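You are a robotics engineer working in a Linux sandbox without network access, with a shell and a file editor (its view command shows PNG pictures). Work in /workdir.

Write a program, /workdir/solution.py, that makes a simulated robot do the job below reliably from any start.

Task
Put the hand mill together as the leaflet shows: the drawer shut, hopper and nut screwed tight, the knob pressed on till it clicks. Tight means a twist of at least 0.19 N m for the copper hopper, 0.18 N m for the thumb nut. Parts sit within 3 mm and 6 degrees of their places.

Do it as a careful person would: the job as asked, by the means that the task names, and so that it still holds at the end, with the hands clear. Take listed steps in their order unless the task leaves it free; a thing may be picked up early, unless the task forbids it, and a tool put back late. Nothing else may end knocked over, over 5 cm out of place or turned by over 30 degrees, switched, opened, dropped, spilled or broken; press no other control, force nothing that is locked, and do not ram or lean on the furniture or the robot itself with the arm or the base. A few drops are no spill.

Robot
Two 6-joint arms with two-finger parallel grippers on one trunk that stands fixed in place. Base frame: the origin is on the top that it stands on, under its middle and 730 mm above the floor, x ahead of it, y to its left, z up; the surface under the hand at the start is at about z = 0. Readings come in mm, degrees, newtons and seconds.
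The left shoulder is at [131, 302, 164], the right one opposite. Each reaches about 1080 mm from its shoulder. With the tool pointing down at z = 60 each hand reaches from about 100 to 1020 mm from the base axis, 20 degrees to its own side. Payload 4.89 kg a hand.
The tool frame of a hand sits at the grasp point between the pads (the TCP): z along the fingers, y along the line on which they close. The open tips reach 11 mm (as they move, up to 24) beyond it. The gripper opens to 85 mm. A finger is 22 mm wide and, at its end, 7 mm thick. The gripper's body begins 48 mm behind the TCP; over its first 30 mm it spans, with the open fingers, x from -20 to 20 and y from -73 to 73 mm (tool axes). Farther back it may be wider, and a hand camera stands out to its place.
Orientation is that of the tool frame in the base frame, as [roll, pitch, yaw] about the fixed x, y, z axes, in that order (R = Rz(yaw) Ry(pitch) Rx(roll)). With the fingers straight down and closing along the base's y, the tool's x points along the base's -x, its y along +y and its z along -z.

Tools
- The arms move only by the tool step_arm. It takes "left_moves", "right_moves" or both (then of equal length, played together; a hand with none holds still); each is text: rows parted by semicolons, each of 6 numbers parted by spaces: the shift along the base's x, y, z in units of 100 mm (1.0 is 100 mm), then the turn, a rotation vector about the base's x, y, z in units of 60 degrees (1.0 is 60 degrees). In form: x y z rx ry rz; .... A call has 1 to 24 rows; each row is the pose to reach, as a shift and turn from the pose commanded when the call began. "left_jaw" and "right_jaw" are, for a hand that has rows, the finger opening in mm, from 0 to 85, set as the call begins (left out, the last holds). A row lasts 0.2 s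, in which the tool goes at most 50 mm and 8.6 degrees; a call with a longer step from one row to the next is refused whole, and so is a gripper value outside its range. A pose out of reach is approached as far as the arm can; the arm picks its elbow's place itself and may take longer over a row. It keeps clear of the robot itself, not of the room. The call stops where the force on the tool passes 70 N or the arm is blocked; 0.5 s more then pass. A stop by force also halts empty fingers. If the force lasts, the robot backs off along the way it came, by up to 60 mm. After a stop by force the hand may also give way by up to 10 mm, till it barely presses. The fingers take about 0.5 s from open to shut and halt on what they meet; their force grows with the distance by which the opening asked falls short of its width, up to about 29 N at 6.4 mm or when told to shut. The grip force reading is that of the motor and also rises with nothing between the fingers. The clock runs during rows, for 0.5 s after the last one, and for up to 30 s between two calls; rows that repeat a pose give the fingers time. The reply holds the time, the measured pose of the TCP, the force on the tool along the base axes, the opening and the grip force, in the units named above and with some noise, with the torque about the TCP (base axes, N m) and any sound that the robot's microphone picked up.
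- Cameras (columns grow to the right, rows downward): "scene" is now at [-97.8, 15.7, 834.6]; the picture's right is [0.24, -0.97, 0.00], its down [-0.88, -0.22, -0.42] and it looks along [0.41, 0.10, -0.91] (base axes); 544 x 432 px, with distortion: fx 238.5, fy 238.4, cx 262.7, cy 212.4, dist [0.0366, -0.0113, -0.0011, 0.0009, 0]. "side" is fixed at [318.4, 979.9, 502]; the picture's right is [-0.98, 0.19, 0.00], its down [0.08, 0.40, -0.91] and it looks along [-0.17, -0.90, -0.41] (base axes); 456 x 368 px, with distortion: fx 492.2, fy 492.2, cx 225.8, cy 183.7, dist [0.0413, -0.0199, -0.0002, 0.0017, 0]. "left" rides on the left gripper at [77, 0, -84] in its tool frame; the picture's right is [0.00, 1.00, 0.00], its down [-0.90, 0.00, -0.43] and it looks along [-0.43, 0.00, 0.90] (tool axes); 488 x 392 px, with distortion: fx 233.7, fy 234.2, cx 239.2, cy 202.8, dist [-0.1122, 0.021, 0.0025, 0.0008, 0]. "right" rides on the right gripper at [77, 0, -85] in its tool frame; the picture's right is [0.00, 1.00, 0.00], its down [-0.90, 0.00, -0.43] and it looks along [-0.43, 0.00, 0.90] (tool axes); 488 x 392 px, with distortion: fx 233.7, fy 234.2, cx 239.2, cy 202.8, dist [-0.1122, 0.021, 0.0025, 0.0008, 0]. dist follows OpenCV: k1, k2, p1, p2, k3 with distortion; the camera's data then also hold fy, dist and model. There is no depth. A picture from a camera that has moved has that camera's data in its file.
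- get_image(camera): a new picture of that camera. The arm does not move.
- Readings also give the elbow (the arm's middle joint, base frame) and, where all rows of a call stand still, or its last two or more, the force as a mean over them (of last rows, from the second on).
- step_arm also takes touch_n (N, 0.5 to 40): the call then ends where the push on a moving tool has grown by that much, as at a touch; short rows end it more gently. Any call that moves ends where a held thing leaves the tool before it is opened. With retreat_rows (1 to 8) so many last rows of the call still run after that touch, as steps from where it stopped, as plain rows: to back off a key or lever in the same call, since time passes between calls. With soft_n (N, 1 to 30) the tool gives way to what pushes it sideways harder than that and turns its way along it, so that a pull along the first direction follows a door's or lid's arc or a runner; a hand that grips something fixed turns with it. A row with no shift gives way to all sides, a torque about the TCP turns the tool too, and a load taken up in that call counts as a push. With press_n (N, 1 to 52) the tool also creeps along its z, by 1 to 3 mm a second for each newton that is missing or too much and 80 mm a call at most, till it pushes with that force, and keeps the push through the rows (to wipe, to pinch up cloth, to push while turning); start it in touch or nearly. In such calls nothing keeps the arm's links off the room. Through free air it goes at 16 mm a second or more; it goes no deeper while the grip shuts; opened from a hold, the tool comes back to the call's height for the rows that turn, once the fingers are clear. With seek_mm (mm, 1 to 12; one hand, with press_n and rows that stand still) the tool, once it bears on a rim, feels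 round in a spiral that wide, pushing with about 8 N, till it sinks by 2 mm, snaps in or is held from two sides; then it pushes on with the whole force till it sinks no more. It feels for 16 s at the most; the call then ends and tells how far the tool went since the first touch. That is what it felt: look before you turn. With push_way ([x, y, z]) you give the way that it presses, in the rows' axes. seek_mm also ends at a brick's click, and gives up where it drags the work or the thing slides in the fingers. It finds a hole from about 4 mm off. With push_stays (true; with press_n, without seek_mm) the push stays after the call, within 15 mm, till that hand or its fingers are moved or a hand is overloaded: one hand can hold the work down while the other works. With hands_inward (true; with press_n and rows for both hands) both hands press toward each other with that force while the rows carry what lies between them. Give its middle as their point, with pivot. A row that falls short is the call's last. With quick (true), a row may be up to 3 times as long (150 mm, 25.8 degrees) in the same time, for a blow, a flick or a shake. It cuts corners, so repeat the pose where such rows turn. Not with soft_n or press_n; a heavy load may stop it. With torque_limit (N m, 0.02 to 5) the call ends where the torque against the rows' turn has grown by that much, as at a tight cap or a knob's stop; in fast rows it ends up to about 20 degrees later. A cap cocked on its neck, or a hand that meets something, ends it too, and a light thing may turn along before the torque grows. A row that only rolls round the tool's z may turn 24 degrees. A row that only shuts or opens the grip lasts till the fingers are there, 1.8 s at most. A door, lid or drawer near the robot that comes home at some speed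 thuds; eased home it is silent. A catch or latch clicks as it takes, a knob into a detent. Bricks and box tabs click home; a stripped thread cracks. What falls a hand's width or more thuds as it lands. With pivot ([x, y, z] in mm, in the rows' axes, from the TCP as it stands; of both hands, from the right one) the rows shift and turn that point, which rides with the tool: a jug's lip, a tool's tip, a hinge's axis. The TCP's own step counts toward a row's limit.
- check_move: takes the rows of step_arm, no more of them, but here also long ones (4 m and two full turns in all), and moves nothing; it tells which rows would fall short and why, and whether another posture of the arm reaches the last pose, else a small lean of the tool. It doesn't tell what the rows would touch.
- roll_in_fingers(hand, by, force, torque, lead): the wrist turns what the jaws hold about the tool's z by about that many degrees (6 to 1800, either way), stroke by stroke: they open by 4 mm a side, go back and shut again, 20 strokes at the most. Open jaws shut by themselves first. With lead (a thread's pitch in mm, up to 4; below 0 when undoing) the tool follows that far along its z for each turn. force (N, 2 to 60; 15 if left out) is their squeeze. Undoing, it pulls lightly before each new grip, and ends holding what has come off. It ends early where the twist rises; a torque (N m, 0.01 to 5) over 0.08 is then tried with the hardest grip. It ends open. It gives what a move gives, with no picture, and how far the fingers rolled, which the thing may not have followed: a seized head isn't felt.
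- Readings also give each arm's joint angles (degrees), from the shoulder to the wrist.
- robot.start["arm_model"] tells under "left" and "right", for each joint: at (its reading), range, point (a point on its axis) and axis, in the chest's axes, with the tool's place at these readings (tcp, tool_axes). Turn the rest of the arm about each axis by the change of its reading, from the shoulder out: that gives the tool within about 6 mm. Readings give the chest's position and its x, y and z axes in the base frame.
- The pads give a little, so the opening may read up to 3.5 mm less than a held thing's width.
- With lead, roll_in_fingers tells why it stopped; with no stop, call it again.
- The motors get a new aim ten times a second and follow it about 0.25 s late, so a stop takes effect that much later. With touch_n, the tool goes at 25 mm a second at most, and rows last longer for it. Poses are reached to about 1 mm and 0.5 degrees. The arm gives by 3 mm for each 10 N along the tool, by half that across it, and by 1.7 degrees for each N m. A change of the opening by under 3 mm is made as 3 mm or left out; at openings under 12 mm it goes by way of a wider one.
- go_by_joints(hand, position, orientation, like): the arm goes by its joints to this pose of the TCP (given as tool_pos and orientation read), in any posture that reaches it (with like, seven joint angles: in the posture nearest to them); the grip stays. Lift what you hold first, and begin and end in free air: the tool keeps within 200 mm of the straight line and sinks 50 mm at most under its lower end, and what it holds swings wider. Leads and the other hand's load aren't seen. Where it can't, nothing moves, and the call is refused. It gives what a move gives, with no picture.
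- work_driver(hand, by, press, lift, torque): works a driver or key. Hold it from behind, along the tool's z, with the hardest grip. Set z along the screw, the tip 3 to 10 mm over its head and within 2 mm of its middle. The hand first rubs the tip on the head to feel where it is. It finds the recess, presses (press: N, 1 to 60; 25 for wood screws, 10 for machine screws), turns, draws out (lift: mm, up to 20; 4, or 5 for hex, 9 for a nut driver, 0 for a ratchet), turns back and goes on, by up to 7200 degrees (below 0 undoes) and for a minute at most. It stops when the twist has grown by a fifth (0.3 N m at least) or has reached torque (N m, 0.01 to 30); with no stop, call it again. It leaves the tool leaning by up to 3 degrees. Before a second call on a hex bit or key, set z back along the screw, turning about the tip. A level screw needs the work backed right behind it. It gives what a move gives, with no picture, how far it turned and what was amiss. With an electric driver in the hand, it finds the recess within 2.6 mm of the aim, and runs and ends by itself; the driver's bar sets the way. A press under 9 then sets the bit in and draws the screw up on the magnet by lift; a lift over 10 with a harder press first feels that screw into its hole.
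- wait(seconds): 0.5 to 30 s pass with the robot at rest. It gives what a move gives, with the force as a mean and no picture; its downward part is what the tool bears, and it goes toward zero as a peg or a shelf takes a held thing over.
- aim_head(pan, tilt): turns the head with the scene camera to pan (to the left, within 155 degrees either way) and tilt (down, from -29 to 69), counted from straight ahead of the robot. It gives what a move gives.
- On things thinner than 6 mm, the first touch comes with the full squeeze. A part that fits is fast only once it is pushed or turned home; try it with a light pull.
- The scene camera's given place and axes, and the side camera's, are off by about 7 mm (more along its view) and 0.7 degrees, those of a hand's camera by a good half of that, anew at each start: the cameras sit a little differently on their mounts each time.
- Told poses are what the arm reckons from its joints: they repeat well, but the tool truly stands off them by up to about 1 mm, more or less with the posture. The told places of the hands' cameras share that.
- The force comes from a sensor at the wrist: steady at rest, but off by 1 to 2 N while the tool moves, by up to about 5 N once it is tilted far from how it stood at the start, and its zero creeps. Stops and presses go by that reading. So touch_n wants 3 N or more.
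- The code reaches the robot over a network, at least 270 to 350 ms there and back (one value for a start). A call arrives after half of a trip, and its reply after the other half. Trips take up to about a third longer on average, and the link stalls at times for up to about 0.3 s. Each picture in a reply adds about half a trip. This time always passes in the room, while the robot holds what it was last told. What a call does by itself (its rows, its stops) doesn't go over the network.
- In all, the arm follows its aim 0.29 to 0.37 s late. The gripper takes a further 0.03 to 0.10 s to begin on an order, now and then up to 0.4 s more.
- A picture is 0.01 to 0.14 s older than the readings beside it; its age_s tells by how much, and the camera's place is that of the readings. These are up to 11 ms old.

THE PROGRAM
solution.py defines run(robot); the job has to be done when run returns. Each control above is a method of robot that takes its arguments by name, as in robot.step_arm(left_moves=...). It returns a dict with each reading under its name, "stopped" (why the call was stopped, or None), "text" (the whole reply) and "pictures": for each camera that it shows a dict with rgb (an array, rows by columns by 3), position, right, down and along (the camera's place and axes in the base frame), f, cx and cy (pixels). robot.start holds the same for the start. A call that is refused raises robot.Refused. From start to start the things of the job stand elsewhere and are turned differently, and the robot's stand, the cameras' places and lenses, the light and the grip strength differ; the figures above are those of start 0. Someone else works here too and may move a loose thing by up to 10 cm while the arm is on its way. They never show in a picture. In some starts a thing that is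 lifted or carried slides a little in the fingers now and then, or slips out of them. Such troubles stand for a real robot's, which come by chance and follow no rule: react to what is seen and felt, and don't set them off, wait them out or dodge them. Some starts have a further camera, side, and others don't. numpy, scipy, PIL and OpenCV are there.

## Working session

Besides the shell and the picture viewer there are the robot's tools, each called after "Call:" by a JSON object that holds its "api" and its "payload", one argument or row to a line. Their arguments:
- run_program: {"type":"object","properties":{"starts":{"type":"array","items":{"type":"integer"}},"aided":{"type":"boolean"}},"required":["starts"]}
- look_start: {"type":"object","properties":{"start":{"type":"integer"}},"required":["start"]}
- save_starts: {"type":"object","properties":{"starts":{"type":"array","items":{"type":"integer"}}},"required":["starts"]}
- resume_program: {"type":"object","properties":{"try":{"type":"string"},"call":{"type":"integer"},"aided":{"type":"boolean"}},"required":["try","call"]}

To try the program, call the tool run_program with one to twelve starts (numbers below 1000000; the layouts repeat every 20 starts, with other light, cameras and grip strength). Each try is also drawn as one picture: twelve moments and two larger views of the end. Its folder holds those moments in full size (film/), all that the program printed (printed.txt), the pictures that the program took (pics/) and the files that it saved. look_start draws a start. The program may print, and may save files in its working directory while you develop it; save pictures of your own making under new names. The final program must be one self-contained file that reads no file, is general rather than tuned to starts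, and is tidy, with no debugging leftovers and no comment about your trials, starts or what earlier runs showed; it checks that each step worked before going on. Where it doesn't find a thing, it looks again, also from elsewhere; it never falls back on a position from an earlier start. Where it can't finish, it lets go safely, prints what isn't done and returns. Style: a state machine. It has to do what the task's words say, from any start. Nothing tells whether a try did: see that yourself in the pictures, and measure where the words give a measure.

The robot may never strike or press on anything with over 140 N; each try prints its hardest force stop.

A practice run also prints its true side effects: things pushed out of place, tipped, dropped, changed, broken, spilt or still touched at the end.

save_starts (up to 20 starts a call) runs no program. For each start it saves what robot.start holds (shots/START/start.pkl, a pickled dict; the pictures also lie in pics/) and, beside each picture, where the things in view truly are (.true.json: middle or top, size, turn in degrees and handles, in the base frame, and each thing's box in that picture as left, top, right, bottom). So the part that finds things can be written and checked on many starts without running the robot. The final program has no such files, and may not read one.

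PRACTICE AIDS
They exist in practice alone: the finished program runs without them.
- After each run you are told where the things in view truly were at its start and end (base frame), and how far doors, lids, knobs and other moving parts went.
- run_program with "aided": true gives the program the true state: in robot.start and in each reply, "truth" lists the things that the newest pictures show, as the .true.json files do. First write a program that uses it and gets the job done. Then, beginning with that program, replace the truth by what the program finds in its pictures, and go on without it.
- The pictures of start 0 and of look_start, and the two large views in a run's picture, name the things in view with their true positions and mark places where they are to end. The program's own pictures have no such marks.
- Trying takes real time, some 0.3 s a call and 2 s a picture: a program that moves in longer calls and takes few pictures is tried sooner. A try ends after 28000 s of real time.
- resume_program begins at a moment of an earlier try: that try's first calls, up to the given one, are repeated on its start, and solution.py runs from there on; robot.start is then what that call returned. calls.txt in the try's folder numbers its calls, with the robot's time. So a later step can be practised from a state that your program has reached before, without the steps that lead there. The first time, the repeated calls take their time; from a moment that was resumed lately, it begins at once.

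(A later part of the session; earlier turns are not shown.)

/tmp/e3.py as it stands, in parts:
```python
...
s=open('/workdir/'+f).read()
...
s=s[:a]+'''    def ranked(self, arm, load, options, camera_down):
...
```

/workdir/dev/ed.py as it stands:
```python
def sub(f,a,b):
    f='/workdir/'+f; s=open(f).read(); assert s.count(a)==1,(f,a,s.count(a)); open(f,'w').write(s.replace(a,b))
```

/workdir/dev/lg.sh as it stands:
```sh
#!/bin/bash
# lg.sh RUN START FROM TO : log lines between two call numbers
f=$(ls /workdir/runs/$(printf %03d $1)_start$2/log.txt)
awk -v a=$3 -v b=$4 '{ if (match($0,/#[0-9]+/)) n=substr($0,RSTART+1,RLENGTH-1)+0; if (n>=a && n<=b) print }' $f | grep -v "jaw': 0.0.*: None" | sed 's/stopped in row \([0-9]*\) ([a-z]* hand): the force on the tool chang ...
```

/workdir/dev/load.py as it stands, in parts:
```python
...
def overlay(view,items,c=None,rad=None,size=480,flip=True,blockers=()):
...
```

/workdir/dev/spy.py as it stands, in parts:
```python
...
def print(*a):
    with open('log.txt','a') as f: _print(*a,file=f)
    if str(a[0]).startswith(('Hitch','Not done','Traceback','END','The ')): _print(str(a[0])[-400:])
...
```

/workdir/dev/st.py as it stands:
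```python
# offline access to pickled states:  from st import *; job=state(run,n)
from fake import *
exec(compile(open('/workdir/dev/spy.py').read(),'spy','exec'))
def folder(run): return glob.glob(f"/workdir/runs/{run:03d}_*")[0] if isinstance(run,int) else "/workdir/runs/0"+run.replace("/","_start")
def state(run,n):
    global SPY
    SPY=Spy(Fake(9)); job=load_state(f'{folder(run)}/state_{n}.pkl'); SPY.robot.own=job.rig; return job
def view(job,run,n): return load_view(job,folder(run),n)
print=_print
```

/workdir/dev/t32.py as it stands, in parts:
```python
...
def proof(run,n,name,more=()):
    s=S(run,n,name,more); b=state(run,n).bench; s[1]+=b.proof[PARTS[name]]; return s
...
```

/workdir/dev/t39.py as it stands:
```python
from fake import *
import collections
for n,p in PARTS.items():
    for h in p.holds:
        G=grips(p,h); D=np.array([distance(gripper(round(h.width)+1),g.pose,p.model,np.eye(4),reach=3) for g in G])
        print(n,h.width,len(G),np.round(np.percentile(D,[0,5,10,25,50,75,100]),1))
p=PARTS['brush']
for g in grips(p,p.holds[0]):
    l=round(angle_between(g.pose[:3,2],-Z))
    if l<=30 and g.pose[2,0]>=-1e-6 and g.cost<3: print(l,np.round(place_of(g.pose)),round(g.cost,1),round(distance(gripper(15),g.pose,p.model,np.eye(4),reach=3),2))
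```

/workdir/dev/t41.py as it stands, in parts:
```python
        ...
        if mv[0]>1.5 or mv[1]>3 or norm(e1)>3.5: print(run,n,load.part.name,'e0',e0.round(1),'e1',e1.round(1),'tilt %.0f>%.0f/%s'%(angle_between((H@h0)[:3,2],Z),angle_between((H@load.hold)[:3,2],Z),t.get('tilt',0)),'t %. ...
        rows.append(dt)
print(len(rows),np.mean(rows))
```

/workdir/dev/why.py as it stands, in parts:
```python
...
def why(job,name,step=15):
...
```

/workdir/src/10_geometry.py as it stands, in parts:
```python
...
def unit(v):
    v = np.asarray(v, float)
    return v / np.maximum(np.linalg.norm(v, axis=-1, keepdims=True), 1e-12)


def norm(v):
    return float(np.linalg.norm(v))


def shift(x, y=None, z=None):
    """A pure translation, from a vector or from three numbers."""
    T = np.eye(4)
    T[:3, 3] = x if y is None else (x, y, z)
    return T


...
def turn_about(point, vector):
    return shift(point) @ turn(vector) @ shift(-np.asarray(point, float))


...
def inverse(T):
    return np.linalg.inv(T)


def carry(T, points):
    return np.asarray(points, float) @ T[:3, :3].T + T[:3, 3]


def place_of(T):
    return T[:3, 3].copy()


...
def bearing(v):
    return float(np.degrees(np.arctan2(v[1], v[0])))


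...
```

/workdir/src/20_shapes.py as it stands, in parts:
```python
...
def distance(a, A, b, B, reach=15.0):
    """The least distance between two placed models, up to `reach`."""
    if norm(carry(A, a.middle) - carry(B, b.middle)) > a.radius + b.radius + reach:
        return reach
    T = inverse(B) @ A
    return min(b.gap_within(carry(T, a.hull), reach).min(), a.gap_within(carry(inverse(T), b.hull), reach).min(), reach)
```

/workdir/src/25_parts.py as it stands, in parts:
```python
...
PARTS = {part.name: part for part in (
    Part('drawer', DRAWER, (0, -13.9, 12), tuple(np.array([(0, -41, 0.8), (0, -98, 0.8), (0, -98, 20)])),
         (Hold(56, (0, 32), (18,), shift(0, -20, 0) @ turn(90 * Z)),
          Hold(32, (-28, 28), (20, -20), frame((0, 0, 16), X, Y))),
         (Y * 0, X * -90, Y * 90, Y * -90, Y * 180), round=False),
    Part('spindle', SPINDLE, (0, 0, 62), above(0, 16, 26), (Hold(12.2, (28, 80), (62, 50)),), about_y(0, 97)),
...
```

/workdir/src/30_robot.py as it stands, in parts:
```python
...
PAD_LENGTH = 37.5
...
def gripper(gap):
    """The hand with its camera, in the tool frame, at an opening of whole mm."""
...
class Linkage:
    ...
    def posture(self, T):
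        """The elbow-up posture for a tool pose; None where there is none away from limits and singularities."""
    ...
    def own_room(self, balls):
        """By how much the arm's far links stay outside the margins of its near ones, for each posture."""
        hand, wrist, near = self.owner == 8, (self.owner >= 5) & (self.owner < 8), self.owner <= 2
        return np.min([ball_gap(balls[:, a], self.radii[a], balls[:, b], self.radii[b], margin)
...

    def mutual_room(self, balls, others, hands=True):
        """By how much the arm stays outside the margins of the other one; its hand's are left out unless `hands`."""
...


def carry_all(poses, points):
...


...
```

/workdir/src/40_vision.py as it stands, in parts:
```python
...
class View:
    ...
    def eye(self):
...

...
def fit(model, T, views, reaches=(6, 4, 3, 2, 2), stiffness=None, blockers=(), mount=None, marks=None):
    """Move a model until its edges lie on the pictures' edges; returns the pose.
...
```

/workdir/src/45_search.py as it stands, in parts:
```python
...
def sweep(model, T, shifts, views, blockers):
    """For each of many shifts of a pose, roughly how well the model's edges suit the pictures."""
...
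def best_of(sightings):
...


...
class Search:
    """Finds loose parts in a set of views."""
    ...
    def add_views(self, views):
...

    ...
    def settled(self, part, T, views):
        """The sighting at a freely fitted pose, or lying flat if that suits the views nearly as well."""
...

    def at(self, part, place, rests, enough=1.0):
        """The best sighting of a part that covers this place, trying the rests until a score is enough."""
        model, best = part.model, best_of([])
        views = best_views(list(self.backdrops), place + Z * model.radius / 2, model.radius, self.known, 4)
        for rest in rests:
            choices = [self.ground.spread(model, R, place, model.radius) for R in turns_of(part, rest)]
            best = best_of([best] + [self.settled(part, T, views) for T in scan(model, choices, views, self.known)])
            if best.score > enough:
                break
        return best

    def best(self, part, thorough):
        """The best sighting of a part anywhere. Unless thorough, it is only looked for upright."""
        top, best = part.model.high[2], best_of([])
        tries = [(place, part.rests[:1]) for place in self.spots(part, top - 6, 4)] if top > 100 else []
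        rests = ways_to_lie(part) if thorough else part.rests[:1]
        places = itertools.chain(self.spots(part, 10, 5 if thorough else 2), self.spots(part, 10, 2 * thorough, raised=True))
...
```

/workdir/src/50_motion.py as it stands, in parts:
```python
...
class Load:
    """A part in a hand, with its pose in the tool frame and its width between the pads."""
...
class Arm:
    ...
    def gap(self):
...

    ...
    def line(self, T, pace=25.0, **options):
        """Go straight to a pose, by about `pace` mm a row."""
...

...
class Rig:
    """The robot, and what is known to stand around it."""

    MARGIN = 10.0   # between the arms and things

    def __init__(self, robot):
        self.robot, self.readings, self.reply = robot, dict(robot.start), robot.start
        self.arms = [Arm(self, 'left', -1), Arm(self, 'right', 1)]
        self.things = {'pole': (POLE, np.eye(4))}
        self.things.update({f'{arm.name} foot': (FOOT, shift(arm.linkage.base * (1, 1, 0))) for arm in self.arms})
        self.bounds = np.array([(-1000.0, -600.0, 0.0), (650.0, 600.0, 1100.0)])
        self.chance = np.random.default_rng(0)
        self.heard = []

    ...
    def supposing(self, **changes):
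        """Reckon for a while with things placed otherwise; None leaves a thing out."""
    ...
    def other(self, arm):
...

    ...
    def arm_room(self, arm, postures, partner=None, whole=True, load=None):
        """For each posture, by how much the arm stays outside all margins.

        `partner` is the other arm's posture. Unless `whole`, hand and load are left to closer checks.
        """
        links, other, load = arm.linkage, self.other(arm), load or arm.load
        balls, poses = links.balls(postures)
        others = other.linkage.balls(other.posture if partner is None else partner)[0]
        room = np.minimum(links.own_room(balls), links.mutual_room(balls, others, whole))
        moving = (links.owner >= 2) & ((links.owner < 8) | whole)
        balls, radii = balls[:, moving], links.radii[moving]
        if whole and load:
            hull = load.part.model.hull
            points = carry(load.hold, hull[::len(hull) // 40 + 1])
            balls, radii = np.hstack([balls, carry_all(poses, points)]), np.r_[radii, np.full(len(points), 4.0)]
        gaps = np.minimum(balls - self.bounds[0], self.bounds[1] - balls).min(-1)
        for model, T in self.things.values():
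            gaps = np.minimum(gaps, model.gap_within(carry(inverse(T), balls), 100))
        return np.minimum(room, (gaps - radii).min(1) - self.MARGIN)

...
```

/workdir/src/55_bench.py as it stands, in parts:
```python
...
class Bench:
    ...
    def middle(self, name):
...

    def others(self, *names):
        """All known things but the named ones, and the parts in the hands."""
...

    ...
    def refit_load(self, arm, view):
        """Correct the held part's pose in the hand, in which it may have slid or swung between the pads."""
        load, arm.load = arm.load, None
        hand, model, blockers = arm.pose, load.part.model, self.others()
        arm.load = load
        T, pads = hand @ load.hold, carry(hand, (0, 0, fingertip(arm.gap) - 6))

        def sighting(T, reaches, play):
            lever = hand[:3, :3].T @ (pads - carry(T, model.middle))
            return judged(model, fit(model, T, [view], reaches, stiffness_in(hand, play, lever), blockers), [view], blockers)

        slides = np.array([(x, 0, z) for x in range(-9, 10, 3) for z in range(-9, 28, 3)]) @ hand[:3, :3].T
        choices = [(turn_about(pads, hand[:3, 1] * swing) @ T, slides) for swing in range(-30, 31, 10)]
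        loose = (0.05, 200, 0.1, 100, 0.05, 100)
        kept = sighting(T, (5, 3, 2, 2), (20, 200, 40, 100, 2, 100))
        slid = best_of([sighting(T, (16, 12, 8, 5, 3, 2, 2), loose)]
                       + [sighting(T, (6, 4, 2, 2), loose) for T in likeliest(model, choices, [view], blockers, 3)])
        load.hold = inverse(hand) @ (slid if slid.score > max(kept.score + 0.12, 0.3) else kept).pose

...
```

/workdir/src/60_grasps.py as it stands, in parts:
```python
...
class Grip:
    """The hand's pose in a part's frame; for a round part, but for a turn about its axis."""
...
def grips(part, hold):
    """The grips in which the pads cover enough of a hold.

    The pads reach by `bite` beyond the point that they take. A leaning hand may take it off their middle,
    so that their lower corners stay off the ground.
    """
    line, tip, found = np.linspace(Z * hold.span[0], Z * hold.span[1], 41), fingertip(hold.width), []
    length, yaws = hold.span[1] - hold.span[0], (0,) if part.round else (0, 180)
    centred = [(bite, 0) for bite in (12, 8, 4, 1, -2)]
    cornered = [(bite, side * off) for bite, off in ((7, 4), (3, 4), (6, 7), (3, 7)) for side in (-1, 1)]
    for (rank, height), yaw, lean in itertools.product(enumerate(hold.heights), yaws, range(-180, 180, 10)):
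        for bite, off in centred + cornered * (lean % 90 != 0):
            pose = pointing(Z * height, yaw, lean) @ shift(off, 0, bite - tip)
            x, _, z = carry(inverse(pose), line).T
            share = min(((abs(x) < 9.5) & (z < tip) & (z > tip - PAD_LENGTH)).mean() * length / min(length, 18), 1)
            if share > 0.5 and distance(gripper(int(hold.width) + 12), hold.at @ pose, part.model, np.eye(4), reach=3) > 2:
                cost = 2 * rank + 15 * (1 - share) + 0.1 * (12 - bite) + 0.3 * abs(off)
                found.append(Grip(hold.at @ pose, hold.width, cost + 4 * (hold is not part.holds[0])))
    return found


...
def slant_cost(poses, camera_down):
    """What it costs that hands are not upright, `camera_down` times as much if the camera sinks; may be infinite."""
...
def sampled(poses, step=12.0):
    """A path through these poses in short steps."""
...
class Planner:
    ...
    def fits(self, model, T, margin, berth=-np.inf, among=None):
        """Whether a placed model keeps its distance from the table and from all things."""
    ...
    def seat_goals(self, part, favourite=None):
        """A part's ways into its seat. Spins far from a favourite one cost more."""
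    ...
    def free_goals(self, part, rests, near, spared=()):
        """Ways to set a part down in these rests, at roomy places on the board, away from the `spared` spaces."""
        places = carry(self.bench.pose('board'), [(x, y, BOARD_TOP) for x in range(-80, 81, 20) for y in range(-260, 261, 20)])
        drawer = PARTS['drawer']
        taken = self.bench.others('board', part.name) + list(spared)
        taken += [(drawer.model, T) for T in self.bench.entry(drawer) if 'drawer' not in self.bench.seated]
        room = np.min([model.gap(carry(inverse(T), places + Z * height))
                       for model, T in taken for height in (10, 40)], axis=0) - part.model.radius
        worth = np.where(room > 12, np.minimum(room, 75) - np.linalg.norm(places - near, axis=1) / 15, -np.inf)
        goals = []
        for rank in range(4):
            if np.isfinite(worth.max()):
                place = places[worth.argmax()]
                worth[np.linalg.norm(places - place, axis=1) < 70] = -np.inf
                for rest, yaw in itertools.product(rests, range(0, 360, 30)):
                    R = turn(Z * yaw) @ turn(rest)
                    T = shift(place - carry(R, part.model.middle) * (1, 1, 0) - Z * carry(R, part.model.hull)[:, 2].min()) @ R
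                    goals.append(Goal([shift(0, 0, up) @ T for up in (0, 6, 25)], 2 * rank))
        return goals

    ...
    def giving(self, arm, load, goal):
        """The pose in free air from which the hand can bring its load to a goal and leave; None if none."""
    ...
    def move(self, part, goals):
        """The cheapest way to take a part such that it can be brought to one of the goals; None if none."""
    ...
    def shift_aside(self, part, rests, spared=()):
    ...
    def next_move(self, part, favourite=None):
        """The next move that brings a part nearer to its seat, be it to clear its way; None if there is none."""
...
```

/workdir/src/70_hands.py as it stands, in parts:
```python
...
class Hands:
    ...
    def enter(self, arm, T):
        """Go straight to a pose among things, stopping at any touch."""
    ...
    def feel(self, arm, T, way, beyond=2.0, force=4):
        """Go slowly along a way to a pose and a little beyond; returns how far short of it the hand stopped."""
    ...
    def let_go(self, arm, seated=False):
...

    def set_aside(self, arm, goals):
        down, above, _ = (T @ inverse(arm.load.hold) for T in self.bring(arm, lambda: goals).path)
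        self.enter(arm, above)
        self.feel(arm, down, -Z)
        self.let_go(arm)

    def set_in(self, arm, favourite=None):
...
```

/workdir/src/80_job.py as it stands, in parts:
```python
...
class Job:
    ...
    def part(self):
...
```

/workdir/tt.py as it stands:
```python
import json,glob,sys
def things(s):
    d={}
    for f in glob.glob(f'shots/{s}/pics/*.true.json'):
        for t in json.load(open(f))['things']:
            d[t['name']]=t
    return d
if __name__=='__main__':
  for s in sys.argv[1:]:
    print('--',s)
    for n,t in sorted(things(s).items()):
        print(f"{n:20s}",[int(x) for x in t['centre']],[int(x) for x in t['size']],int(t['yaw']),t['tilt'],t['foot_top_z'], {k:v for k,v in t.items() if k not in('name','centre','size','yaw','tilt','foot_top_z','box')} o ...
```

```bash
cd /workdir/dev; export OMP_NUM_THREADS=1 OPENBLAS_NUM_THREADS=1; sed -i 's/^rows=\[\]/rows=[]; import load as L; L.judged=st.judged; ims=[]/; s/^        rows.append(dt)/        rows.append(dt)\n        if (run,n) in [("41\/3",528),("41\/5",367),("41\/5",447),("41\/11",415)]: ims.append(np.vstack([overlay(v,[(m,H@h)],c=carry(H@h0,m.middle),rad=m.radius*1.6,size=300) for h in (h0,load.hold)]))/' t41.py; echo "if ims: cv2.imwrite('/workdir/pics/o.png',np.hstack(ims))" >> t41.py
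timeout 550 python3 t41.py 41/1 41/11 41/3 41/4 41/5 41/6 46/14 46/17 46/40 | cut -c1-150
```

```text
41/1 474 brush e0 [-0.2  0.8 -1.3] e1 [-0.   1.7 -2.6] tilt 0>2/0 t 0.2 [0.34 0.48 0.19 0.26 0.48]
41/11 415 knob e0 [ 0.  -1.2  0.7] e1 [ 0.2 -0.7  0.4] tilt 0>7/1 t 0.2 [0.36 0.55 0.59 0.55 0.35]
41/3 528 brush e0 [ 0.2 -0.3 -0.2] e1 [-1.2 -5.5 -2.7] tilt 0>9/0 t 0.2 [0.4  0.52 0.52 0.5  0.27]
41/4 487 knob e0 [-0.2  0.   4.2] e1 [-0.2 -0.2 -0.3] tilt 0>0/0 t 0.2 [0.31 0.58 0.37 0.4  0.49]
41/5 367 nut e0 [-0.4 -0.1 -0.4] e1 [-3.5  3.  -7.4] tilt 0>31/1 t 0.2 [0.26 0.27 0.39 0.33 0.35]
41/5 447 knob e0 [ 0.3 -0.   0.3] e1 [ 0.2  5.7 -3. ] tilt 0>20/0 t 0.2 [0.24 0.29 0.32 0.29 0.39]
41/6 267 crank e0 [-0.5 -0.4  2.1] e1 [ 0.4  1.2 -1.2] tilt 0>3/3 t 0.2 [0.53 0.68 0.66 0.65 0.53]
46/14 209 drawer e0 [0.5 0.6 2. ] e1 [ 0.5  0.7 -0.5] tilt 0>3/4 t 0.3 [0.5 0.7 0.7 0.7 0.7]
46/17 160 spindle e0 [ 3.9  2.3 19.7] e1 [ 3.9  2.3 19.7] tilt 0>0/18 t 0.2 [0.23 0.28 0.34 0.31 0.34]
46/17 167 spindle e0 [ 0.2  5.  19. ] e1 [ 0.2  2.7 -4.6] tilt 0>20/19 t 0.2 [0.23 0.32 0.28 0.25 0.55]
46/17 175 spindle e0 [ 2.6 -4.4 19. ] e1 [ 2.6 -4.4 19. ] tilt 0>1/20 t 0.2 [0.26 0.33 0.36 0.33 0.38]
46/17 182 spindle e0 [ 2.8  4.9 18.7] e1 [ 0.9  1.6 -3.1] tilt 0>21/21 t 0.2 [0.24 0.39 0.36 0.32 0.67]
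46/17 188 spindle e0 [-0.   0.3 19.1] e1 [ 0.4  0.5 -2.6] tilt 0>27/27 t 0.2 [0.4  0.43 0.15 0.35 0.66]
46/17 195 spindle e0 [ 0.5 -0.1 18.6] e1 [-1.7  1.   2. ] tilt 0>27/30 t 0.2 [0.37 0.38 0.14 0.36 0.62]
46/17 203 spindle e0 [-0.4  1.  18.8] e1 [-0.4  1.  18.8] tilt 0>1/27 t 0.2 [0.4  0.41 0.19 0.47 0.36]
46/17 209 spindle e0 [ 1.8 -2.1 19.8] e1 [ 0.7 -0.5 -0.2] tilt 0>13/15 t 0.2 [0.34 0.39 0.33 0.41 0.64]
46/17 215 spindle e0 [-0.7  3.2 20. ] e1 [-0.6  6.2  7.7] tilt 0>10/16 t 0.2 [0.35 0.41 0.14 0.43 0.5 ]
46/17 222 spindle e0 [-2.9 -1.4 19.8] e1 [-1.  -0.4  0.1] tilt 0>12/15 t 0.2 [0.33 0.47 0.17 0.4  0.65]
46/17 228 spindle e0 [-11.9   0.5  14.6] e1 [-2.7  0.4  0.3] tilt 0>6/9 t 0.2 [0.47 0.56 0.23 0.63 0.36]
46/17 235 spindle e0 [-9.6 -5.9 17.1] e1 [-1.9 -1.5  0. ] tilt 0>8/8 t 0.2 [0.43 0.48 0.28 0.4  0.57]
46/17 242 spindle e0 [-10.5  -0.9  17.1] e1 [-2.4 -0.8  0.8] tilt 0>8/11 t 0.2 [0.37 0.46 0.21 0.53 0.33]
46/17 250 spindle e0 [ 8.8 -4.7 15.5] e1 [ 2.7 -1.2  2.5] tilt 0>7/10 t 0.2 [0.33 0.38 0.19 0.44 0.55]
46/17 256 spindle e0 [-10.4  -0.3  15.9] e1 [-2.  -0.4  0. ] tilt 0>8/11 t 0.2 [0.39 0.48 0.23 0.58 0.33]
46/17 263 spindle e0 [-0.6 -9.  16.6] e1 [-0.5 -1.8  3.1] tilt 0>9/12 t 0.2 [0.4  0.47 0.65 0.53 0.4 ]
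46/40 411 knob e0 [-1.5 -0.5  0.8] e1 [-1.3 -0.5 -0.6] tilt 1>5/1 t 0.1 [0.53 0.75 0.58 0.76 0.77]
107 0.22894589477610366
```

View /workdir/pics/o.png

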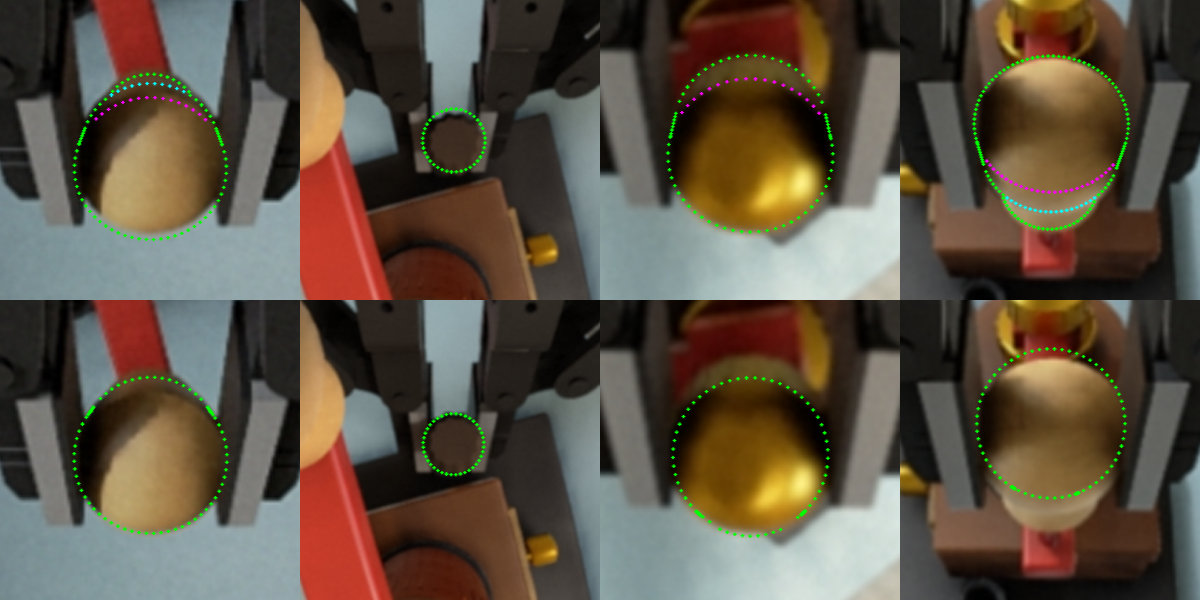

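```bash
cd /workdir/dev; export OMP_NUM_THREADS=1 OPENBLAS_NUM_THREADS=1; cat > /tmp/e.py <<'E'
from ed import sub
sub('src/55_bench.py','max(kept.score + 0.12, 0.3)','max(kept.score + 0.14, 0.45)')
sub('src/50_motion.py','''            points = carry(load.hold, hull[::len(hull) // 40 + 1])
            balls, radii = np.hstack([balls, carry_all(poses, points)]), np.r_[radii, np.full(len(points), 4.0)]
''','''            points = carry_all(poses, carry(load.hold, hull[::len(hull) // 40 + 1]))
            balls = np.hstack([balls, points, points - self.SAG * Z])
            radii = np.r_[radii, np.full(2 * points.shape[1], 4.0)]
''')
sub('src/50_motion.py','''    MARGIN = 10.0   # between the arms and things
''','''    MARGIN = 10.0   # between the arms and things
    SAG = 15.0      # more than that under a load, which may slide down in the fingers
''')
sub('src/70_hands.py','''        self.enter(arm, above)
        self.feel(arm, down, -Z)
        self.let_go(arm)
''','''        if not arm.line(above, pace=4, touch_n=4):
            self.feel(arm, down, -Z, beyond=8)
        self.let_go(arm)
''')
sub('src/70_hands.py','''    def set_aside(self, arm, goals):
''','''    def set_aside(self, arm, goals):
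        """Lower the load at one of the goals till it touches, and let go of it there."""
''')
sub('src/60_grasps.py','for up in (0, 6, 25)]','for up in (0, 6, 40)]')
sub('src/60_grasps.py','''    """The grips in which the pads cover enough of a hold.
''','''    """The grips in which the pads cover enough of a hold, and meet nothing wider.
''')
sub('src/60_grasps.py','''            x, _, z = carry(inverse(pose), line).T
            share = min(((abs(x) < 9.5) & (z < tip) & (z > tip - PAD_LENGTH)).mean() * length / min(length, 18), 1)
            if share > 0.5 and distance(gripper(int(hold.width) + 12), hold.at @ pose, part.model, np.eye(4), reach=3) > 2:
                cost = 2 * rank + 15 * (1 - share) + 0.1 * (12 - bite) + 0.3 * abs(off)
                found.append(Grip(hold.at @ pose, hold.width, cost + 4 * (hold is not part.holds[0])))
    return found
''','''            share = min(len(between_pads(pose, line, 9.5)) / len(line) * length / min(length, 18), 1)
            pose = hold.at @ pose
            if (share > 0.5 and between_pads(pose, part.model.hull, 7).max(initial=0) < hold.width / 2 + 1
                    and distance(gripper(int(hold.width) + 12), pose, part.model, np.eye(4), reach=3) > 2):
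                cost = 2 * rank + 15 * (1 - share) + 0.1 * (12 - bite) + 0.3 * abs(off)
                found.append(Grip(pose, hold.width, cost + 4 * (hold is not part.holds[0])))
    return found
''')
sub('src/60_grasps.py','''    for (rank, height), yaw, lean in itertools.product(''','''
    def between_pads(pose, points, half_width):
        """Of the points between the pads, how far off the middle they are."""
        x, y, z = carry(inverse(pose), points).T
        return abs(y[(abs(x) < half_width) & (z < tip) & (z > tip - PAD_LENGTH)])

    for (rank, height), yaw, lean in itertools.product(''')
E
python3 - < /tmp/e.py; python3 t39.py
```

```text
drawer 56 356 [-2.1 -1.9 -1.6 -0.2  0.6  0.6  0.6]
drawer 32 956 [-2.5 -1.7 -1.5 -1.   0.3  0.5  0.5]
spindle 12.2 632 [-1.9  0.4  0.4  0.4  0.4  0.4  0.5]
ring 45 751 [0.6 0.6 0.6 0.6 0.6 0.6 0.6]
hopper 58 759 [-2.6 -0.6  0.7  0.7  0.7  0.7  0.7]
lid 57.6 395 [0.9 0.9 0.9 0.9 0.9 0.9 0.9]
collar 31.8 400 [0.8 0.8 0.8 0.8 0.8 0.8 0.8]
crank 22 696 [0.6 0.6 0.6 0.6 0.6 0.6 0.6]
crank 13.8 602 [-0.5  0.6  0.6  0.6  0.6  0.6  0.6]
crank 5.2 36 [0.4 0.4 0.4 0.4 0.4 0.6 0.6]
crank 9 1392 [0.4 0.4 0.4 0.4 0.4 0.4 0.4]
nut 26 400 [0.6 0.6 0.6 0.6 0.6 0.6 0.6]
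knob 28 400 [0.5 0.5 0.5 0.5 0.5 0.5 0.7]
brush 13.8 775 [-1.4 -1.1 -0.6  0.5  0.6  0.7  0.8]
0 [-0.  0. 56.] 0.0 -0.89
0 [-0.  0. 60.] 0.4 -1.28
10 [ 2.  0. 56.] 0.0 -0.8
10 [ 3.  0. 60.] 0.4 -1.16
10 [ 7.  0. 60.] 1.7 -1.07
10 [10.  0. 60.] 2.7 -1.07
20 [ 4.  0. 55.] 0.0 -1.11
20 [ 5.  0. 59.] 0.4 -0.88
20 [ 7.  0. 63.] 0.8 -1.17
20 [10.  0. 59.] 1.7 -0.73
30 [ 6.  0. 54.] 0.0 -0.6
30 [ 8.  0. 58.] 0.4 -0.62
30 [10.  0. 61.] 0.8 -0.63
30 [12.  0. 57.] 1.7 0.43
30 [ 5.  0. 61.] 1.7 -0.93
0 [-0.  0. 48.] 2.0 -0.27
0 [-0.  0. 52.] 2.4 -0.37
0 [-0.  0. 56.] 2.8 -0.89
10 [ 2.  0. 48.] 2.0 -0.26
10 [ 3.  0. 52.] 2.4 -0.38
10 [ 3.  0. 56.] 2.8 -0.96
20 [ 4.  0. 47.] 2.0 -0.2
20 [ 5.  0. 51.] 2.4 -0.46
20 [ 7.  0. 55.] 2.8 -0.91
30 [ 6.  0. 46.] 2.0 -0.12
30 [ 8.  0. 50.] 2.4 0.01
30 [10.  0. 53.] 2.8 0.23
```

```bash
cd /workdir/dev; export OMP_NUM_THREADS=1 OPENBLAS_NUM_THREADS=1; cat > /tmp/e.py <<'E'
from ed import sub
sub('src/60_grasps.py','''
    def between_pads(pose, points, half_width):
        """Of the points between the pads, how far off the middle they are."""
        x, y, z = carry(inverse(pose), points).T
        return abs(y[(abs(x) < half_width) & (z < tip) & (z > tip - PAD_LENGTH)])

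''','''    pads = np.array(list(itertools.product(np.linspace(-7, 7, 5), np.array([-1, 1]) * (hold.width / 2 + 0.8),
                                           np.linspace(tip - PAD_LENGTH, tip, 12))))
''')
sub('src/60_grasps.py','''            share = min(len(between_pads(pose, line, 9.5)) / len(line) * length / min(length, 18), 1)
''','''            x, _, z = carry(inverse(pose), line).T
            share = min(((abs(x) < 9.5) & (z < tip) & (z > tip - PAD_LENGTH)).mean() * length / min(length, 18), 1)
''')
sub('src/60_grasps.py','between_pads(pose, part.model.hull, 7).max(initial=0) < hold.width / 2 + 1','part.model.gap(carry(pose, pads)).min() > 0')
E
python3 - < /tmp/e.py; time python3 t39.py
```

```text
drawer 56 356 [-2.1 -1.9 -1.6 -0.2  0.6  0.6  0.6]
drawer 32 948 [-2.5 -1.7 -1.5 -0.9  0.3  0.5  0.5]
spindle 12.2 632 [-1.9  0.4  0.4  0.4  0.4  0.4  0.5]
ring 45 751 [0.6 0.6 0.6 0.6 0.6 0.6 0.6]
hopper 58 759 [-2.6 -0.6  0.7  0.7  0.7  0.7  0.7]
lid 57.6 395 [0.9 0.9 0.9 0.9 0.9 0.9 0.9]
collar 31.8 400 [0.8 0.8 0.8 0.8 0.8 0.8 0.8]
crank 22 696 [0.6 0.6 0.6 0.6 0.6 0.6 0.6]
crank 13.8 602 [-0.5  0.6  0.6  0.6  0.6  0.6  0.6]
crank 5.2 36 [0.4 0.4 0.4 0.4 0.4 0.6 0.6]
crank 9 1392 [0.4 0.4 0.4 0.4 0.4 0.4 0.4]
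nut 26 400 [0.6 0.6 0.6 0.6 0.6 0.6 0.6]
knob 28 400 [0.5 0.5 0.5 0.5 0.5 0.5 0.7]
brush 13.8 717 [-1.1 -0.6  0.1  0.6  0.6  0.7  0.8]
10 [10.  0. 60.] 2.7 -1.07
20 [10.  0. 59.] 1.7 -0.73
30 [ 6.  0. 54.] 0.0 -0.6
30 [ 8.  0. 58.] 0.4 -0.62
30 [10.  0. 61.] 0.8 -0.63
30 [12.  0. 57.] 1.7 0.43
0 [-0.  0. 48.] 2.0 -0.27
10 [ 2.  0. 48.] 2.0 -0.26
20 [ 4.  0. 47.] 2.0 -0.2
20 [ 5.  0. 51.] 2.4 -0.46
20 [ 7.  0. 55.] 2.8 -0.91
30 [ 6.  0. 46.] 2.0 -0.12
30 [ 8.  0. 50.] 2.4 0.01
30 [10.  0. 53.] 2.8 0.23
real	0m15.568s
user	0m15.516s
sys	0m0.047s
```

```bash
cd /workdir; dev/lg.sh 46 14 40 135 190 | head -70; dev/lg.sh 46 16 95 165 190 | head -50
```

```text
    #45 calib right [0.4, 1.4, 12.9] [-0.1, -0.2, -0.2] err [0.7, 0.2, -0.2] tilt 0/0 yaw -0.1 sc 0.76
    leaflets ['leaflet -1', 'leaflet 1'] [0.84, 0.84, 0.84, 0.76, 0.76, 0.76]
    search {'drawer': 0.74, 'crank': 0.55, 'hopper': 0.67, 'brush': 0.71, 'lid': 0.79, 'ring': 0.71, 'knob': 0.63, 'collar': 0.53, 'nut': 0.47, 'spindle': 0.35}
    #45 note drawer [200.0, 122.8, 29.4] err [0.0, -0.2, -0.6] tilt 0/0 yaw 0.4 sc 0.18 0.16 0.15
    #45 note crank [396.7, -196.9, 10.5] err [-0.3, 0.1, -0.5] tilt 0/0 yaw 0.2 sc 
    #45 note hopper [317.0, 103.2, 41.7] err [1.0, 0.2, -0.3] tilt 0/0 sc 
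    #45 note brush [190.7, -318.1, 49.4] err [0.7, -0.1, -1.6] tilt 0/0 sc 
    #45 note lid [262.4, -263.8, 20.8] err [0.4, 0.2, -0.2] tilt 0/0 sc 
    #45 note ring [325.6, 186.3, 23.7] err [-0.4, 0.3, -0.3] tilt 0/0 sc 
    #45 note knob [379.9, -310.5, 27.6] err [0.9, -0.5, -0.4] tilt 0/0 sc 
    #45 note collar [268.5, -365.1, 13.3] err [0.5, -0.1, -0.7] tilt 44/44 sc 
    #45 note nut [111.6, -179.3, 14.6] err [0.6, 0.7, -0.4] tilt 47/42 sc 
    #45 note spindle [63.0, -66.6, 12.6] err [19.0, 0.4, 2.6] tilt 96/97 sc 
    #53 note spindle [63.1, -67.4, 9.6] err [19.1, -0.4, -0.4] tilt 97/97 sc 0.15 0.42 0.44
Done: find everything
[TAKE drawer] #53 t 153 cpu 53
    plan ('drawer', 'left', 'lean', 0, 'open', 78, 'aside')
    #57 refit drawer True err [-0.1, -0.4, -0.6] tilt 0/0 yaw 0.3 sc 0.75
    #63 take True gap 56.2
[SET drawer] #63 t 190 cpu 61
    #70 load drawer moved [0.2, 0.1] err [0.1, 1.1, 0.3] tilt 1/1 yaw 0.1 sc 0.67 0.71
    bring spin None lean -1 gap 56.2
      #73 step_arm left {'touch_n': 4} at [160.9, 196.0, 38.1] F [-1.0, 0.2, 0.7]: touch r6| 
    #73 feel short 0.6
    #73 note drawer [169.1, 210.3, 29.9]
[TAKE drawer] #75 t 214 cpu 62
    plan ('drawer', 'left', 'lean', 0, 'open', 78, 'aside')
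    #82 note drawer [168.9, 210.2, 29.4] err [-0.1, 0.2, -0.6] tilt 0/0 yaw -0.0 sc 0.46 0.74 0.73
[TAKE drawer] #82 t 232 cpu 74
    plan ('drawer', 'left', 'lean', 0, 'open', 78, 'aside')
    #84 refit drawer True err [-0.1, 0.2, -0.6] tilt 0/0 yaw -0.0 sc 0.79
    #90 take True gap 56.2
[SET drawer] #90 t 261 cpu 76
    #96 load drawer moved [0.2, 0.3] err [0.8, 0.8, -0.5] tilt 0/1 yaw -0.0 sc 0.72 0.72
    bring spin None lean 0 gap 56.2
      #99 step_arm left {'touch_n': 4} at [161.1, 195.9, 37.6] F [-0.6, 0.4, 0.8]: touch r6| 
    #99 feel short 0.1
    #99 note drawer [169.4, 210.1, 29.5]
[TAKE drawer] #101 t 278 cpu 77
    plan ('drawer', 'left', 'lean', 0, 'open', 78, 'aside')
    #103 refit drawer True err [0.1, 0.4, -0.5] tilt 0/0 yaw 0.1 sc 0.79
    #109 take True gap 56.2
[SET drawer] #109 t 294 cpu 79
    #115 load drawer moved [0.5, 0.7] err [0.1, 0.0, -0.2] tilt 1/1 yaw -0.0 sc 0.63 0.72
    bring spin None lean 0 gap 56.2
      #120 step_arm left {'touch_n': 4} at [160.9, 195.2, 37.8] F [0.0, -0.2, 0.8]: touch r6| 
    #120 feel short 0.5
    #120 note drawer [169.6, 210.1, 29.9]
[TAKE drawer] #122 t 312 cpu 79
    plan ('drawer', 'left', 'lean', 0, 'open', 78, 'aside')
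    #129 note drawer [169.8, 211.0, 29.3] err [-0.2, 1.0, -0.7] tilt 0/0 yaw -0.0 sc 0.43 0.76 0.76
[TAKE drawer] #129 t 332 cpu 91
    plan ('drawer', 'left', 'lean', 0, 'open', 78, 'aside')
    #131 refit drawer True err [-0.2, 1.0, -0.7] tilt 0/0 yaw 0.0 sc 0.79
    #100 note spindle [151.3, 316.0, 9.6] err [-0.7, -0.0, -0.4] tilt 97/97 sc 0.30 0.61 0.60
[TAKE spindle] #100 t 244 cpu 53
    plan ('spindle', 'left', 'lean', -26, 'open', 20.2, 'aside')
    #104 refit spindle True err [-0.8, -0.1, -0.4] tilt 97/97 sc 0.57
    #110 take True gap 12.8
[SET spindle] #110 t 272 cpu 55
    #118 load spindle moved [0.1, 0.1] err [-1.5, 0.9, 0.5] tilt 97/96 sc 0.49 0.37
    bring spin None lean -23 gap 12.8
      #123 step_arm left {'touch_n': 4} at [305.3, 261.6, 43.2] F [-0.6, 0.0, -0.2]: touch r6| 
    #123 feel short -0.1
    #123 note spindle [298.2, 273.7, 21.5]
[TAKE spindle] #125 t 302 cpu 55
    plan ('spindle', 'left', 'lean', 3, 'open', 34.2, 'aside')
    #132 note spindle [295.6, 272.6, 21.5] err [-0.4, 0.6, -0.5] tilt 97/97 sc 0.18 0.62 0.62
[TAKE spindle] #132 t 322 cpu 59
    plan ('spindle', 'left', 'lean', 4, 'open', 34.2, 'aside')
    #135 refit spindle True err [-0.3, 0.5, -0.5] tilt 97/97 sc 0.59
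    #141 take True gap 12.8
[SET spindle] #141 t 347 cpu 61
    #147 load spindle moved [0.0, 0.1] err [-1.2, 0.4, 0.7] tilt 97/97 sc 0.47 0.53
    bring spin None lean 3 gap 12.8
      #152 step_arm left {'touch_n': 4} at [312.3, 273.0, 40.6] F [-0.1, 0.1, 0.4]: touch r6| 
    #152 feel short -0.1
    #152 note spindle [318.2, 273.0, 21.5]
[TAKE spindle] #154 t 368 cpu 61
    plan ('spindle', 'left', 'lean', 3, 'open', 34.2, 'aside')
    #160 note spindle [319.1, 273.1, 21.5] err [-0.9, 0.1, -0.5] tilt 97/97 sc 0.18 0.64 0.63
[TAKE spindle] #160 t 384 cpu 64
    plan ('spindle', 'left', 'lean', 8, 'open', 34.2, 'aside')
    #162 refit spindle True err [-1.0, -0.1, -0.5] tilt 97/97 sc 0.63
```

```bash
cd /workdir/dev; export OMP_NUM_THREADS=1 OPENBLAS_NUM_THREADS=1; cat > t42.py <<'E'
from why import *
job=state('46/14',82); rig,b,pl=job.rig,job.bench,job.planner
print('stand',place_of(b.pose('stand')),bearing(b.pose('stand')[:3,0]),'board',place_of(b.pose('board')))
part=PARTS['drawer']; g=pl.seat_goals(part)[0]; print([place_of(T) for T in g.path]); pl.near={'drawer'}
for arm in rig.arms:
    C=collections.Counter()
    for grip in grips(part,part.holds[0]):
        load=Load(part,inverse(grip.pose),grip.width)
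        if not np.isfinite(slant_cost((g.path[0]@grip.pose)[None],2)[0]): continue
        stroke=sampled([T@grip.pose for T in g.path])
        with rig.supposing(drawer=None):
            why_=None
            for T in stroke:
                q=arm.linkage.posture(T)
                if q is None: why_='noik'; break
                bad=[n for n in rig.things if not pl.fits(gripper(56),T,1.2,2.5,among=[n])]
                if bad: why_='hand:'+bad[0]; break
                if rig.arm_room(arm,q,rig.other(arm).waiting,False)[0]<0:
                    L=arm.linkage; O=rig.other(arm); B=L.balls(q)[0]; own=L.own_room(B)[0]; mu=L.mutual_room(B,O.linkage.balls(O.waiting)[0],False)[0]
                    why_='own' if own<0 else 'mutual' if mu<0 else 'room'; break
                bad=[n for n in rig.things if n not in('board','stand') and not pl.fits(part.model,shift(0,0,3)@T@load.hold,2.5,among=[n])]
                if bad: why_='load:'+bad[0]; break
            if not why_: why_='ok' if pl.giving(arm,load,g) is not None else 'giving'
        C[why_]+=1
    print(arm.name,dict(C))
t0=time.time(); tk=pl.next_move(part); print(tk.load.part.name,tk.arm.name,bool(tk.aside),time.time()-t0)
E
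python3 t42.py
```

```text
stand [265.75 -49.85  12.  ] -90.09001565185996 board [249.39 -49.72  -0.  ]
[array([210.85, -49.76,  24.8 ]), array([153.85, -49.67,  24.8 ]), array([153.85, -49.67,  44.  ])]
left {'room': 52, 'load:spindle': 20, 'hand:stand': 109, 'hand:board': 1}
right {'room': 30, 'load:spindle': 42, 'hand:stand': 109, 'hand:board': 1}
drawer left True 3.653887987136841
```

```bash
cd /workdir; ls runs/046_start14 | grep -v pkl; ls shots/14/pics; python3 tt.py 14 | cut -c1-200
```

```text
calls.txt
film
film.png
log.txt
pics
printed.txt
solution.py
000_left.json
000_left.png
000_left.true.json
000_right.json
000_right.png
000_right.true.json
000_scene.json
000_scene.png
000_scene.true.json
000_side.json
000_side.png
000_side.true.json
-- 14
blue board           [250, -50, 6] [620, 260, 12] -90 0 [0.0, 12.0] 
cone spindle         [44, -67, 10] [32, 32, 110] 88 97 [-16.0, 35.0] 
copper hopper        [316, 103, 42] [58, 58, 60] -180 0 [12.0, 72.0] 
crank knob           [379, -310, 28] [28, 28, 32] 37 0 [12.0, 44.0] 
grinding ring        [326, 186, 24] [45, 45, 24] -45 0 [12.0, 36.0] 
hand mill leaflet    [522, -296, 133] [420, 193, 265] -92 0 [0.0, 265.0] 
hand mill stand      [250, -50, 50] [160, 170, 76] -90 0 [12.0, 88.0] 
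hopper lid           [262, -264, 21] [58, 58, 18] -4 0 [12.0, 30.0] 
lunch jar leaflet    [527, 170, 133] [420, 193, 265] -90 0 [0.0, 265.0] 
mill brush           [190, -318, 51] [19, 19, 77] -90 0 [12.0, 89.0] 
mill crank           [397, -197, 11] [98, 22, 21] -88 0 [0.0, 21.0] 
setting collar       [268, -365, 14] [32, 32, 10] -167 44 [-3.0, 32.0] 
spice drawer         [200, 123, 30] [62, 116, 35] 126 0 [12.0, 47.0] 
thumb nut            [111, -180, 15] [26, 26, 17] 29 42 [-3.0, 33.0] 
```

```bash
cd /workdir/dev; export OMP_NUM_THREADS=1 OPENBLAS_NUM_THREADS=1; cat > t43.py <<'E'
from why import *
job=state('46/14',53); rig,b,pl=job.rig,job.bench,job.planner
p=PARTS['spindle']; T=b.pose('spindle'); print(T[:3,2],place_of(T))
V=b.proof[p]; print([v.key[1] for v in V])
ims=[np.vstack([overlay(v,[],c=carry(T,p.model.middle),rad=100,size=400),overlay(v,[(p.model,T)],rad=100,size=400,blockers=b.others('spindle'))]) for v in V]
cv2.imwrite('/workdir/pics/o.png',np.hstack(ims))
why(job,'spindle')
E
python3 t43.py; python3 dry.py start14
```

```text
[-0.99 -0.03 -0.12] [117.66 -65.99  16.29]
[48, 51, 53]
spindle [117.66 -65.99  16.29] tilt 97
  left {'table': 393, 'hand:stand': 3, 'hand:pole': 64, 'room': 4, 'wayout': 3, 'ok': 4} [(0, 143, 87, 53), (-13, 98, 10, -15), (-25, 86, 4, -17), (-25, 84, 4, 17)]
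  right {'table': 393, 'hand:stand': 3, 'hand:pole': 64, 'wayout': 4, 'ok': 6, 'room': 1} [(0, 135, 207, 53)]
{'drawer': [356, 948], 'spindle': [632], 'ring': [751], 'hopper': [759], 'lid': [395], 'collar': [400], 'crank': [696, 602, 36, 1392], 'nut': [400], 'knob': [400], 'brush': [717]} t9
start14 dra l 0>0|[r]|spi(aside) r 43>43|spi l -37>60|rin l 20>20|hop l 0>0|[r]|lid r 0>0|col r -17>30|dir 60|cra(aside) r 0>0|cra l 10>10|nut r -13>40|[l]|[r]|kno r 0>0|[r]|bru r 20>20
```

View /workdir/pics/o.png

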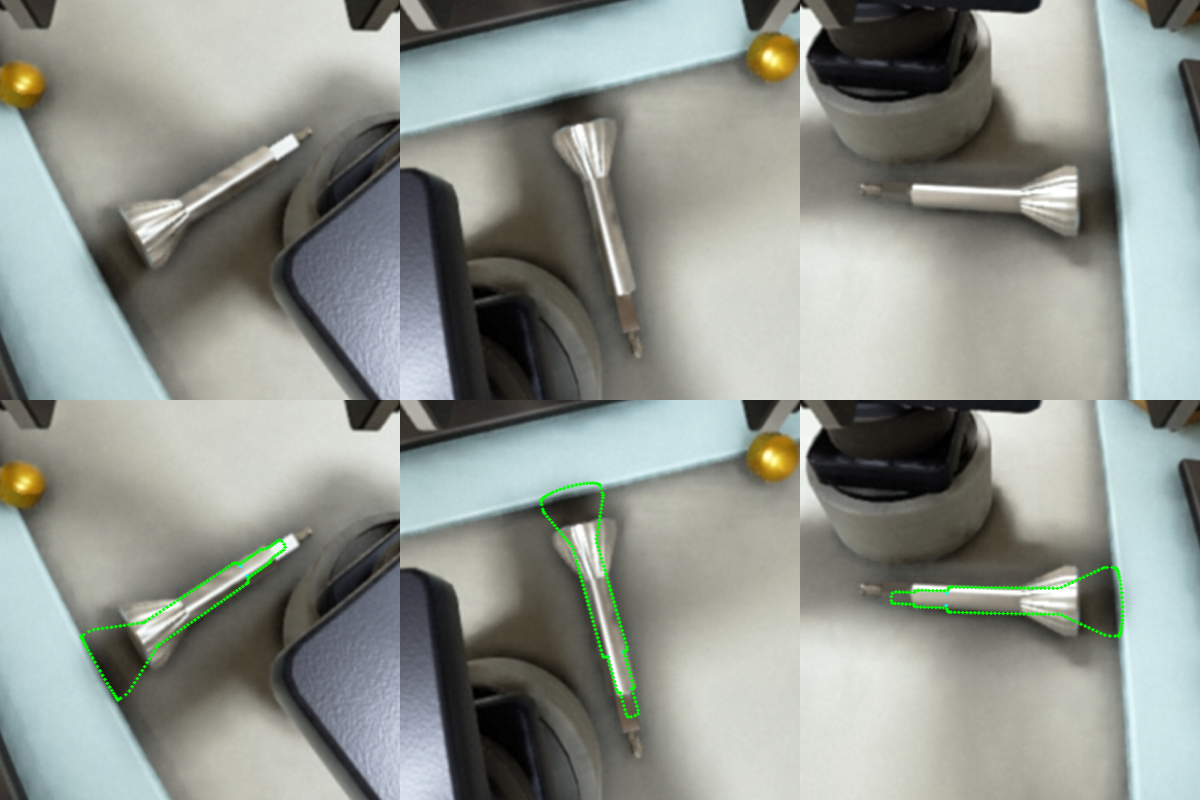

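```bash
cd /workdir/dev; export OMP_NUM_THREADS=1 OPENBLAS_NUM_THREADS=1; cat > t44.py <<'E'
from why import *
job=state('46/14',53); rig,b,pl=job.rig,job.bench,job.planner
p=PARTS['spindle']; T=b.pose('spindle'); V=b.proof[p]
S=Search(b.ground,b.others('spindle')); S.add_views(V)
ax=unit(T[:3,2]*(1,1,0)); sh=np.arange(-30,31,3)[:,None]*ax
print(sweep(p.model,T,sh,V,S.known).round(3))
for d in (0,8,12,16,19,22,26):
    t0=time.time(); F=fit(p.model,shift(ax*d)@T,V,(6,4,2,2),None,S.known); s=S.settled(p,F,V); print(d,round(s.score,2),carry(s.pose,p.model.middle),round(time.time()-t0,2))
E
python3 t44.py
```

```text
[0.44 0.45 0.45 0.46 0.47 0.48 0.51 0.56 0.57 0.61 0.65 0.66 0.64 0.62 0.62 0.64 0.66 0.64 0.56 0.49 0.46]
0 0.43 [ 63.18 -67.45   9.57] 0.12
8 0.42 [ 57.8  -67.41   9.61] 0.11
12 0.45 [ 55.66 -67.35   9.45] 0.12
16 0.64 [ 44.21 -67.05   9.61] 0.12
19 0.64 [ 44.21 -67.05   9.61] 0.12
22 0.64 [ 44.21 -67.05   9.61] 0.12
26 0.64 [ 44.21 -67.05   9.61] 0.12
```

```bash
cd /workdir/dev; export OMP_NUM_THREADS=1 OPENBLAS_NUM_THREADS=1; cat > /tmp/e.py <<'E'
from ed import sub
sub('src/45_search.py','''            if best.score > enough:
                break
        return best

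    def best(''','''            if best.score > enough:
                break
        along = best.pose[:3, np.argmax(model.high - model.low)] * (1, 1, 0) * model.radius / 5
        if self.LIKELY < best.score < 0.55 and norm(along) > 7:   # a long part's sides also fit where its ends don't
            slid = [fit(model, shift(along * k) @ best.pose, views, (6, 4, 2, 2), None, self.known) for k in (-2, -1, 1, 2)]
            best = best_of([best] + [self.settled(part, T, views) for T in slid])
        return best

    def best(''')
E
python3 - < /tmp/e.py; cat > t45.py <<'E'
from why import *
job=state('46/16',132); rig,b,pl=job.rig,job.bench,job.planner
print('stand',place_of(b.pose('stand')),bearing(b.pose('stand')[:3,0]),'board',place_of(b.pose('board')))
print({n:b.middle(n).round() .tolist() for n in PARTS})
p=PARTS['spindle']; T=b.pose('spindle'); print(bearing(T[:3,2])); c=b.middle('spindle')
for yaw in range(0,360,30):
    t0=time.time(); P=turn_about(c,Z*yaw)@T
    with rig.supposing(spindle=(p.model,P)):
        tk=pl.move(p,pl.seat_goals(p)); t1=time.time(); tk2=pl.shift_aside(p,p.rests[:1])
    print(round(bearing(P[:3,2])),tk and (tk.arm.name,lean(tk.pose)),tk2 and (tk2.arm.name,lean(tk2.pose)),'%.1f %.1f'%(t1-t0,time.time()-t1))
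E
python3 t45.py
```

```text
stand [328.85  81.71  12.  ] -96.10850987931425 board [350.75  91.12  -0.  ]
{'drawer': [312.0, 84.0, 41.0], 'spindle': [296.0, 273.0, 21.0], 'ring': [263.0, 403.0, 24.0], 'hopper': [450.0, 222.0, 42.0], 'lid': [435.0, -79.0, 21.0], 'collar': [336.0, -192.0, 17.0], 'crank': [338.0, -83.0, 23.0], 'nut': [245.0, -52.0, 20.0], 'knob': [187.0, -124.0, 13.0], 'brush': [279.0, -175.0, 49.0]}
117.06163468016258
117 None None 1.3 0.6
147 None None 0.2 0.2
177 None None 0.2 0.2
-153 None None 1.7 1.7
-123 ('left', -37) ('left', -37) 0.2 0.2
-93 ('left', 47) ('left', 47) 0.4 0.4
-63 ('left', -37) ('left', -37) 0.3 0.3
-33 ('left', 47) ('left', 47) 1.1 1.1
-3 ('left', 47) ('left', 47) 1.0 1.0
27 ('left', -37) ('left', -37) 0.2 0.2
57 ('left', -37) ('left', -37) 0.2 0.2
87 None None 2.9 3.1
```

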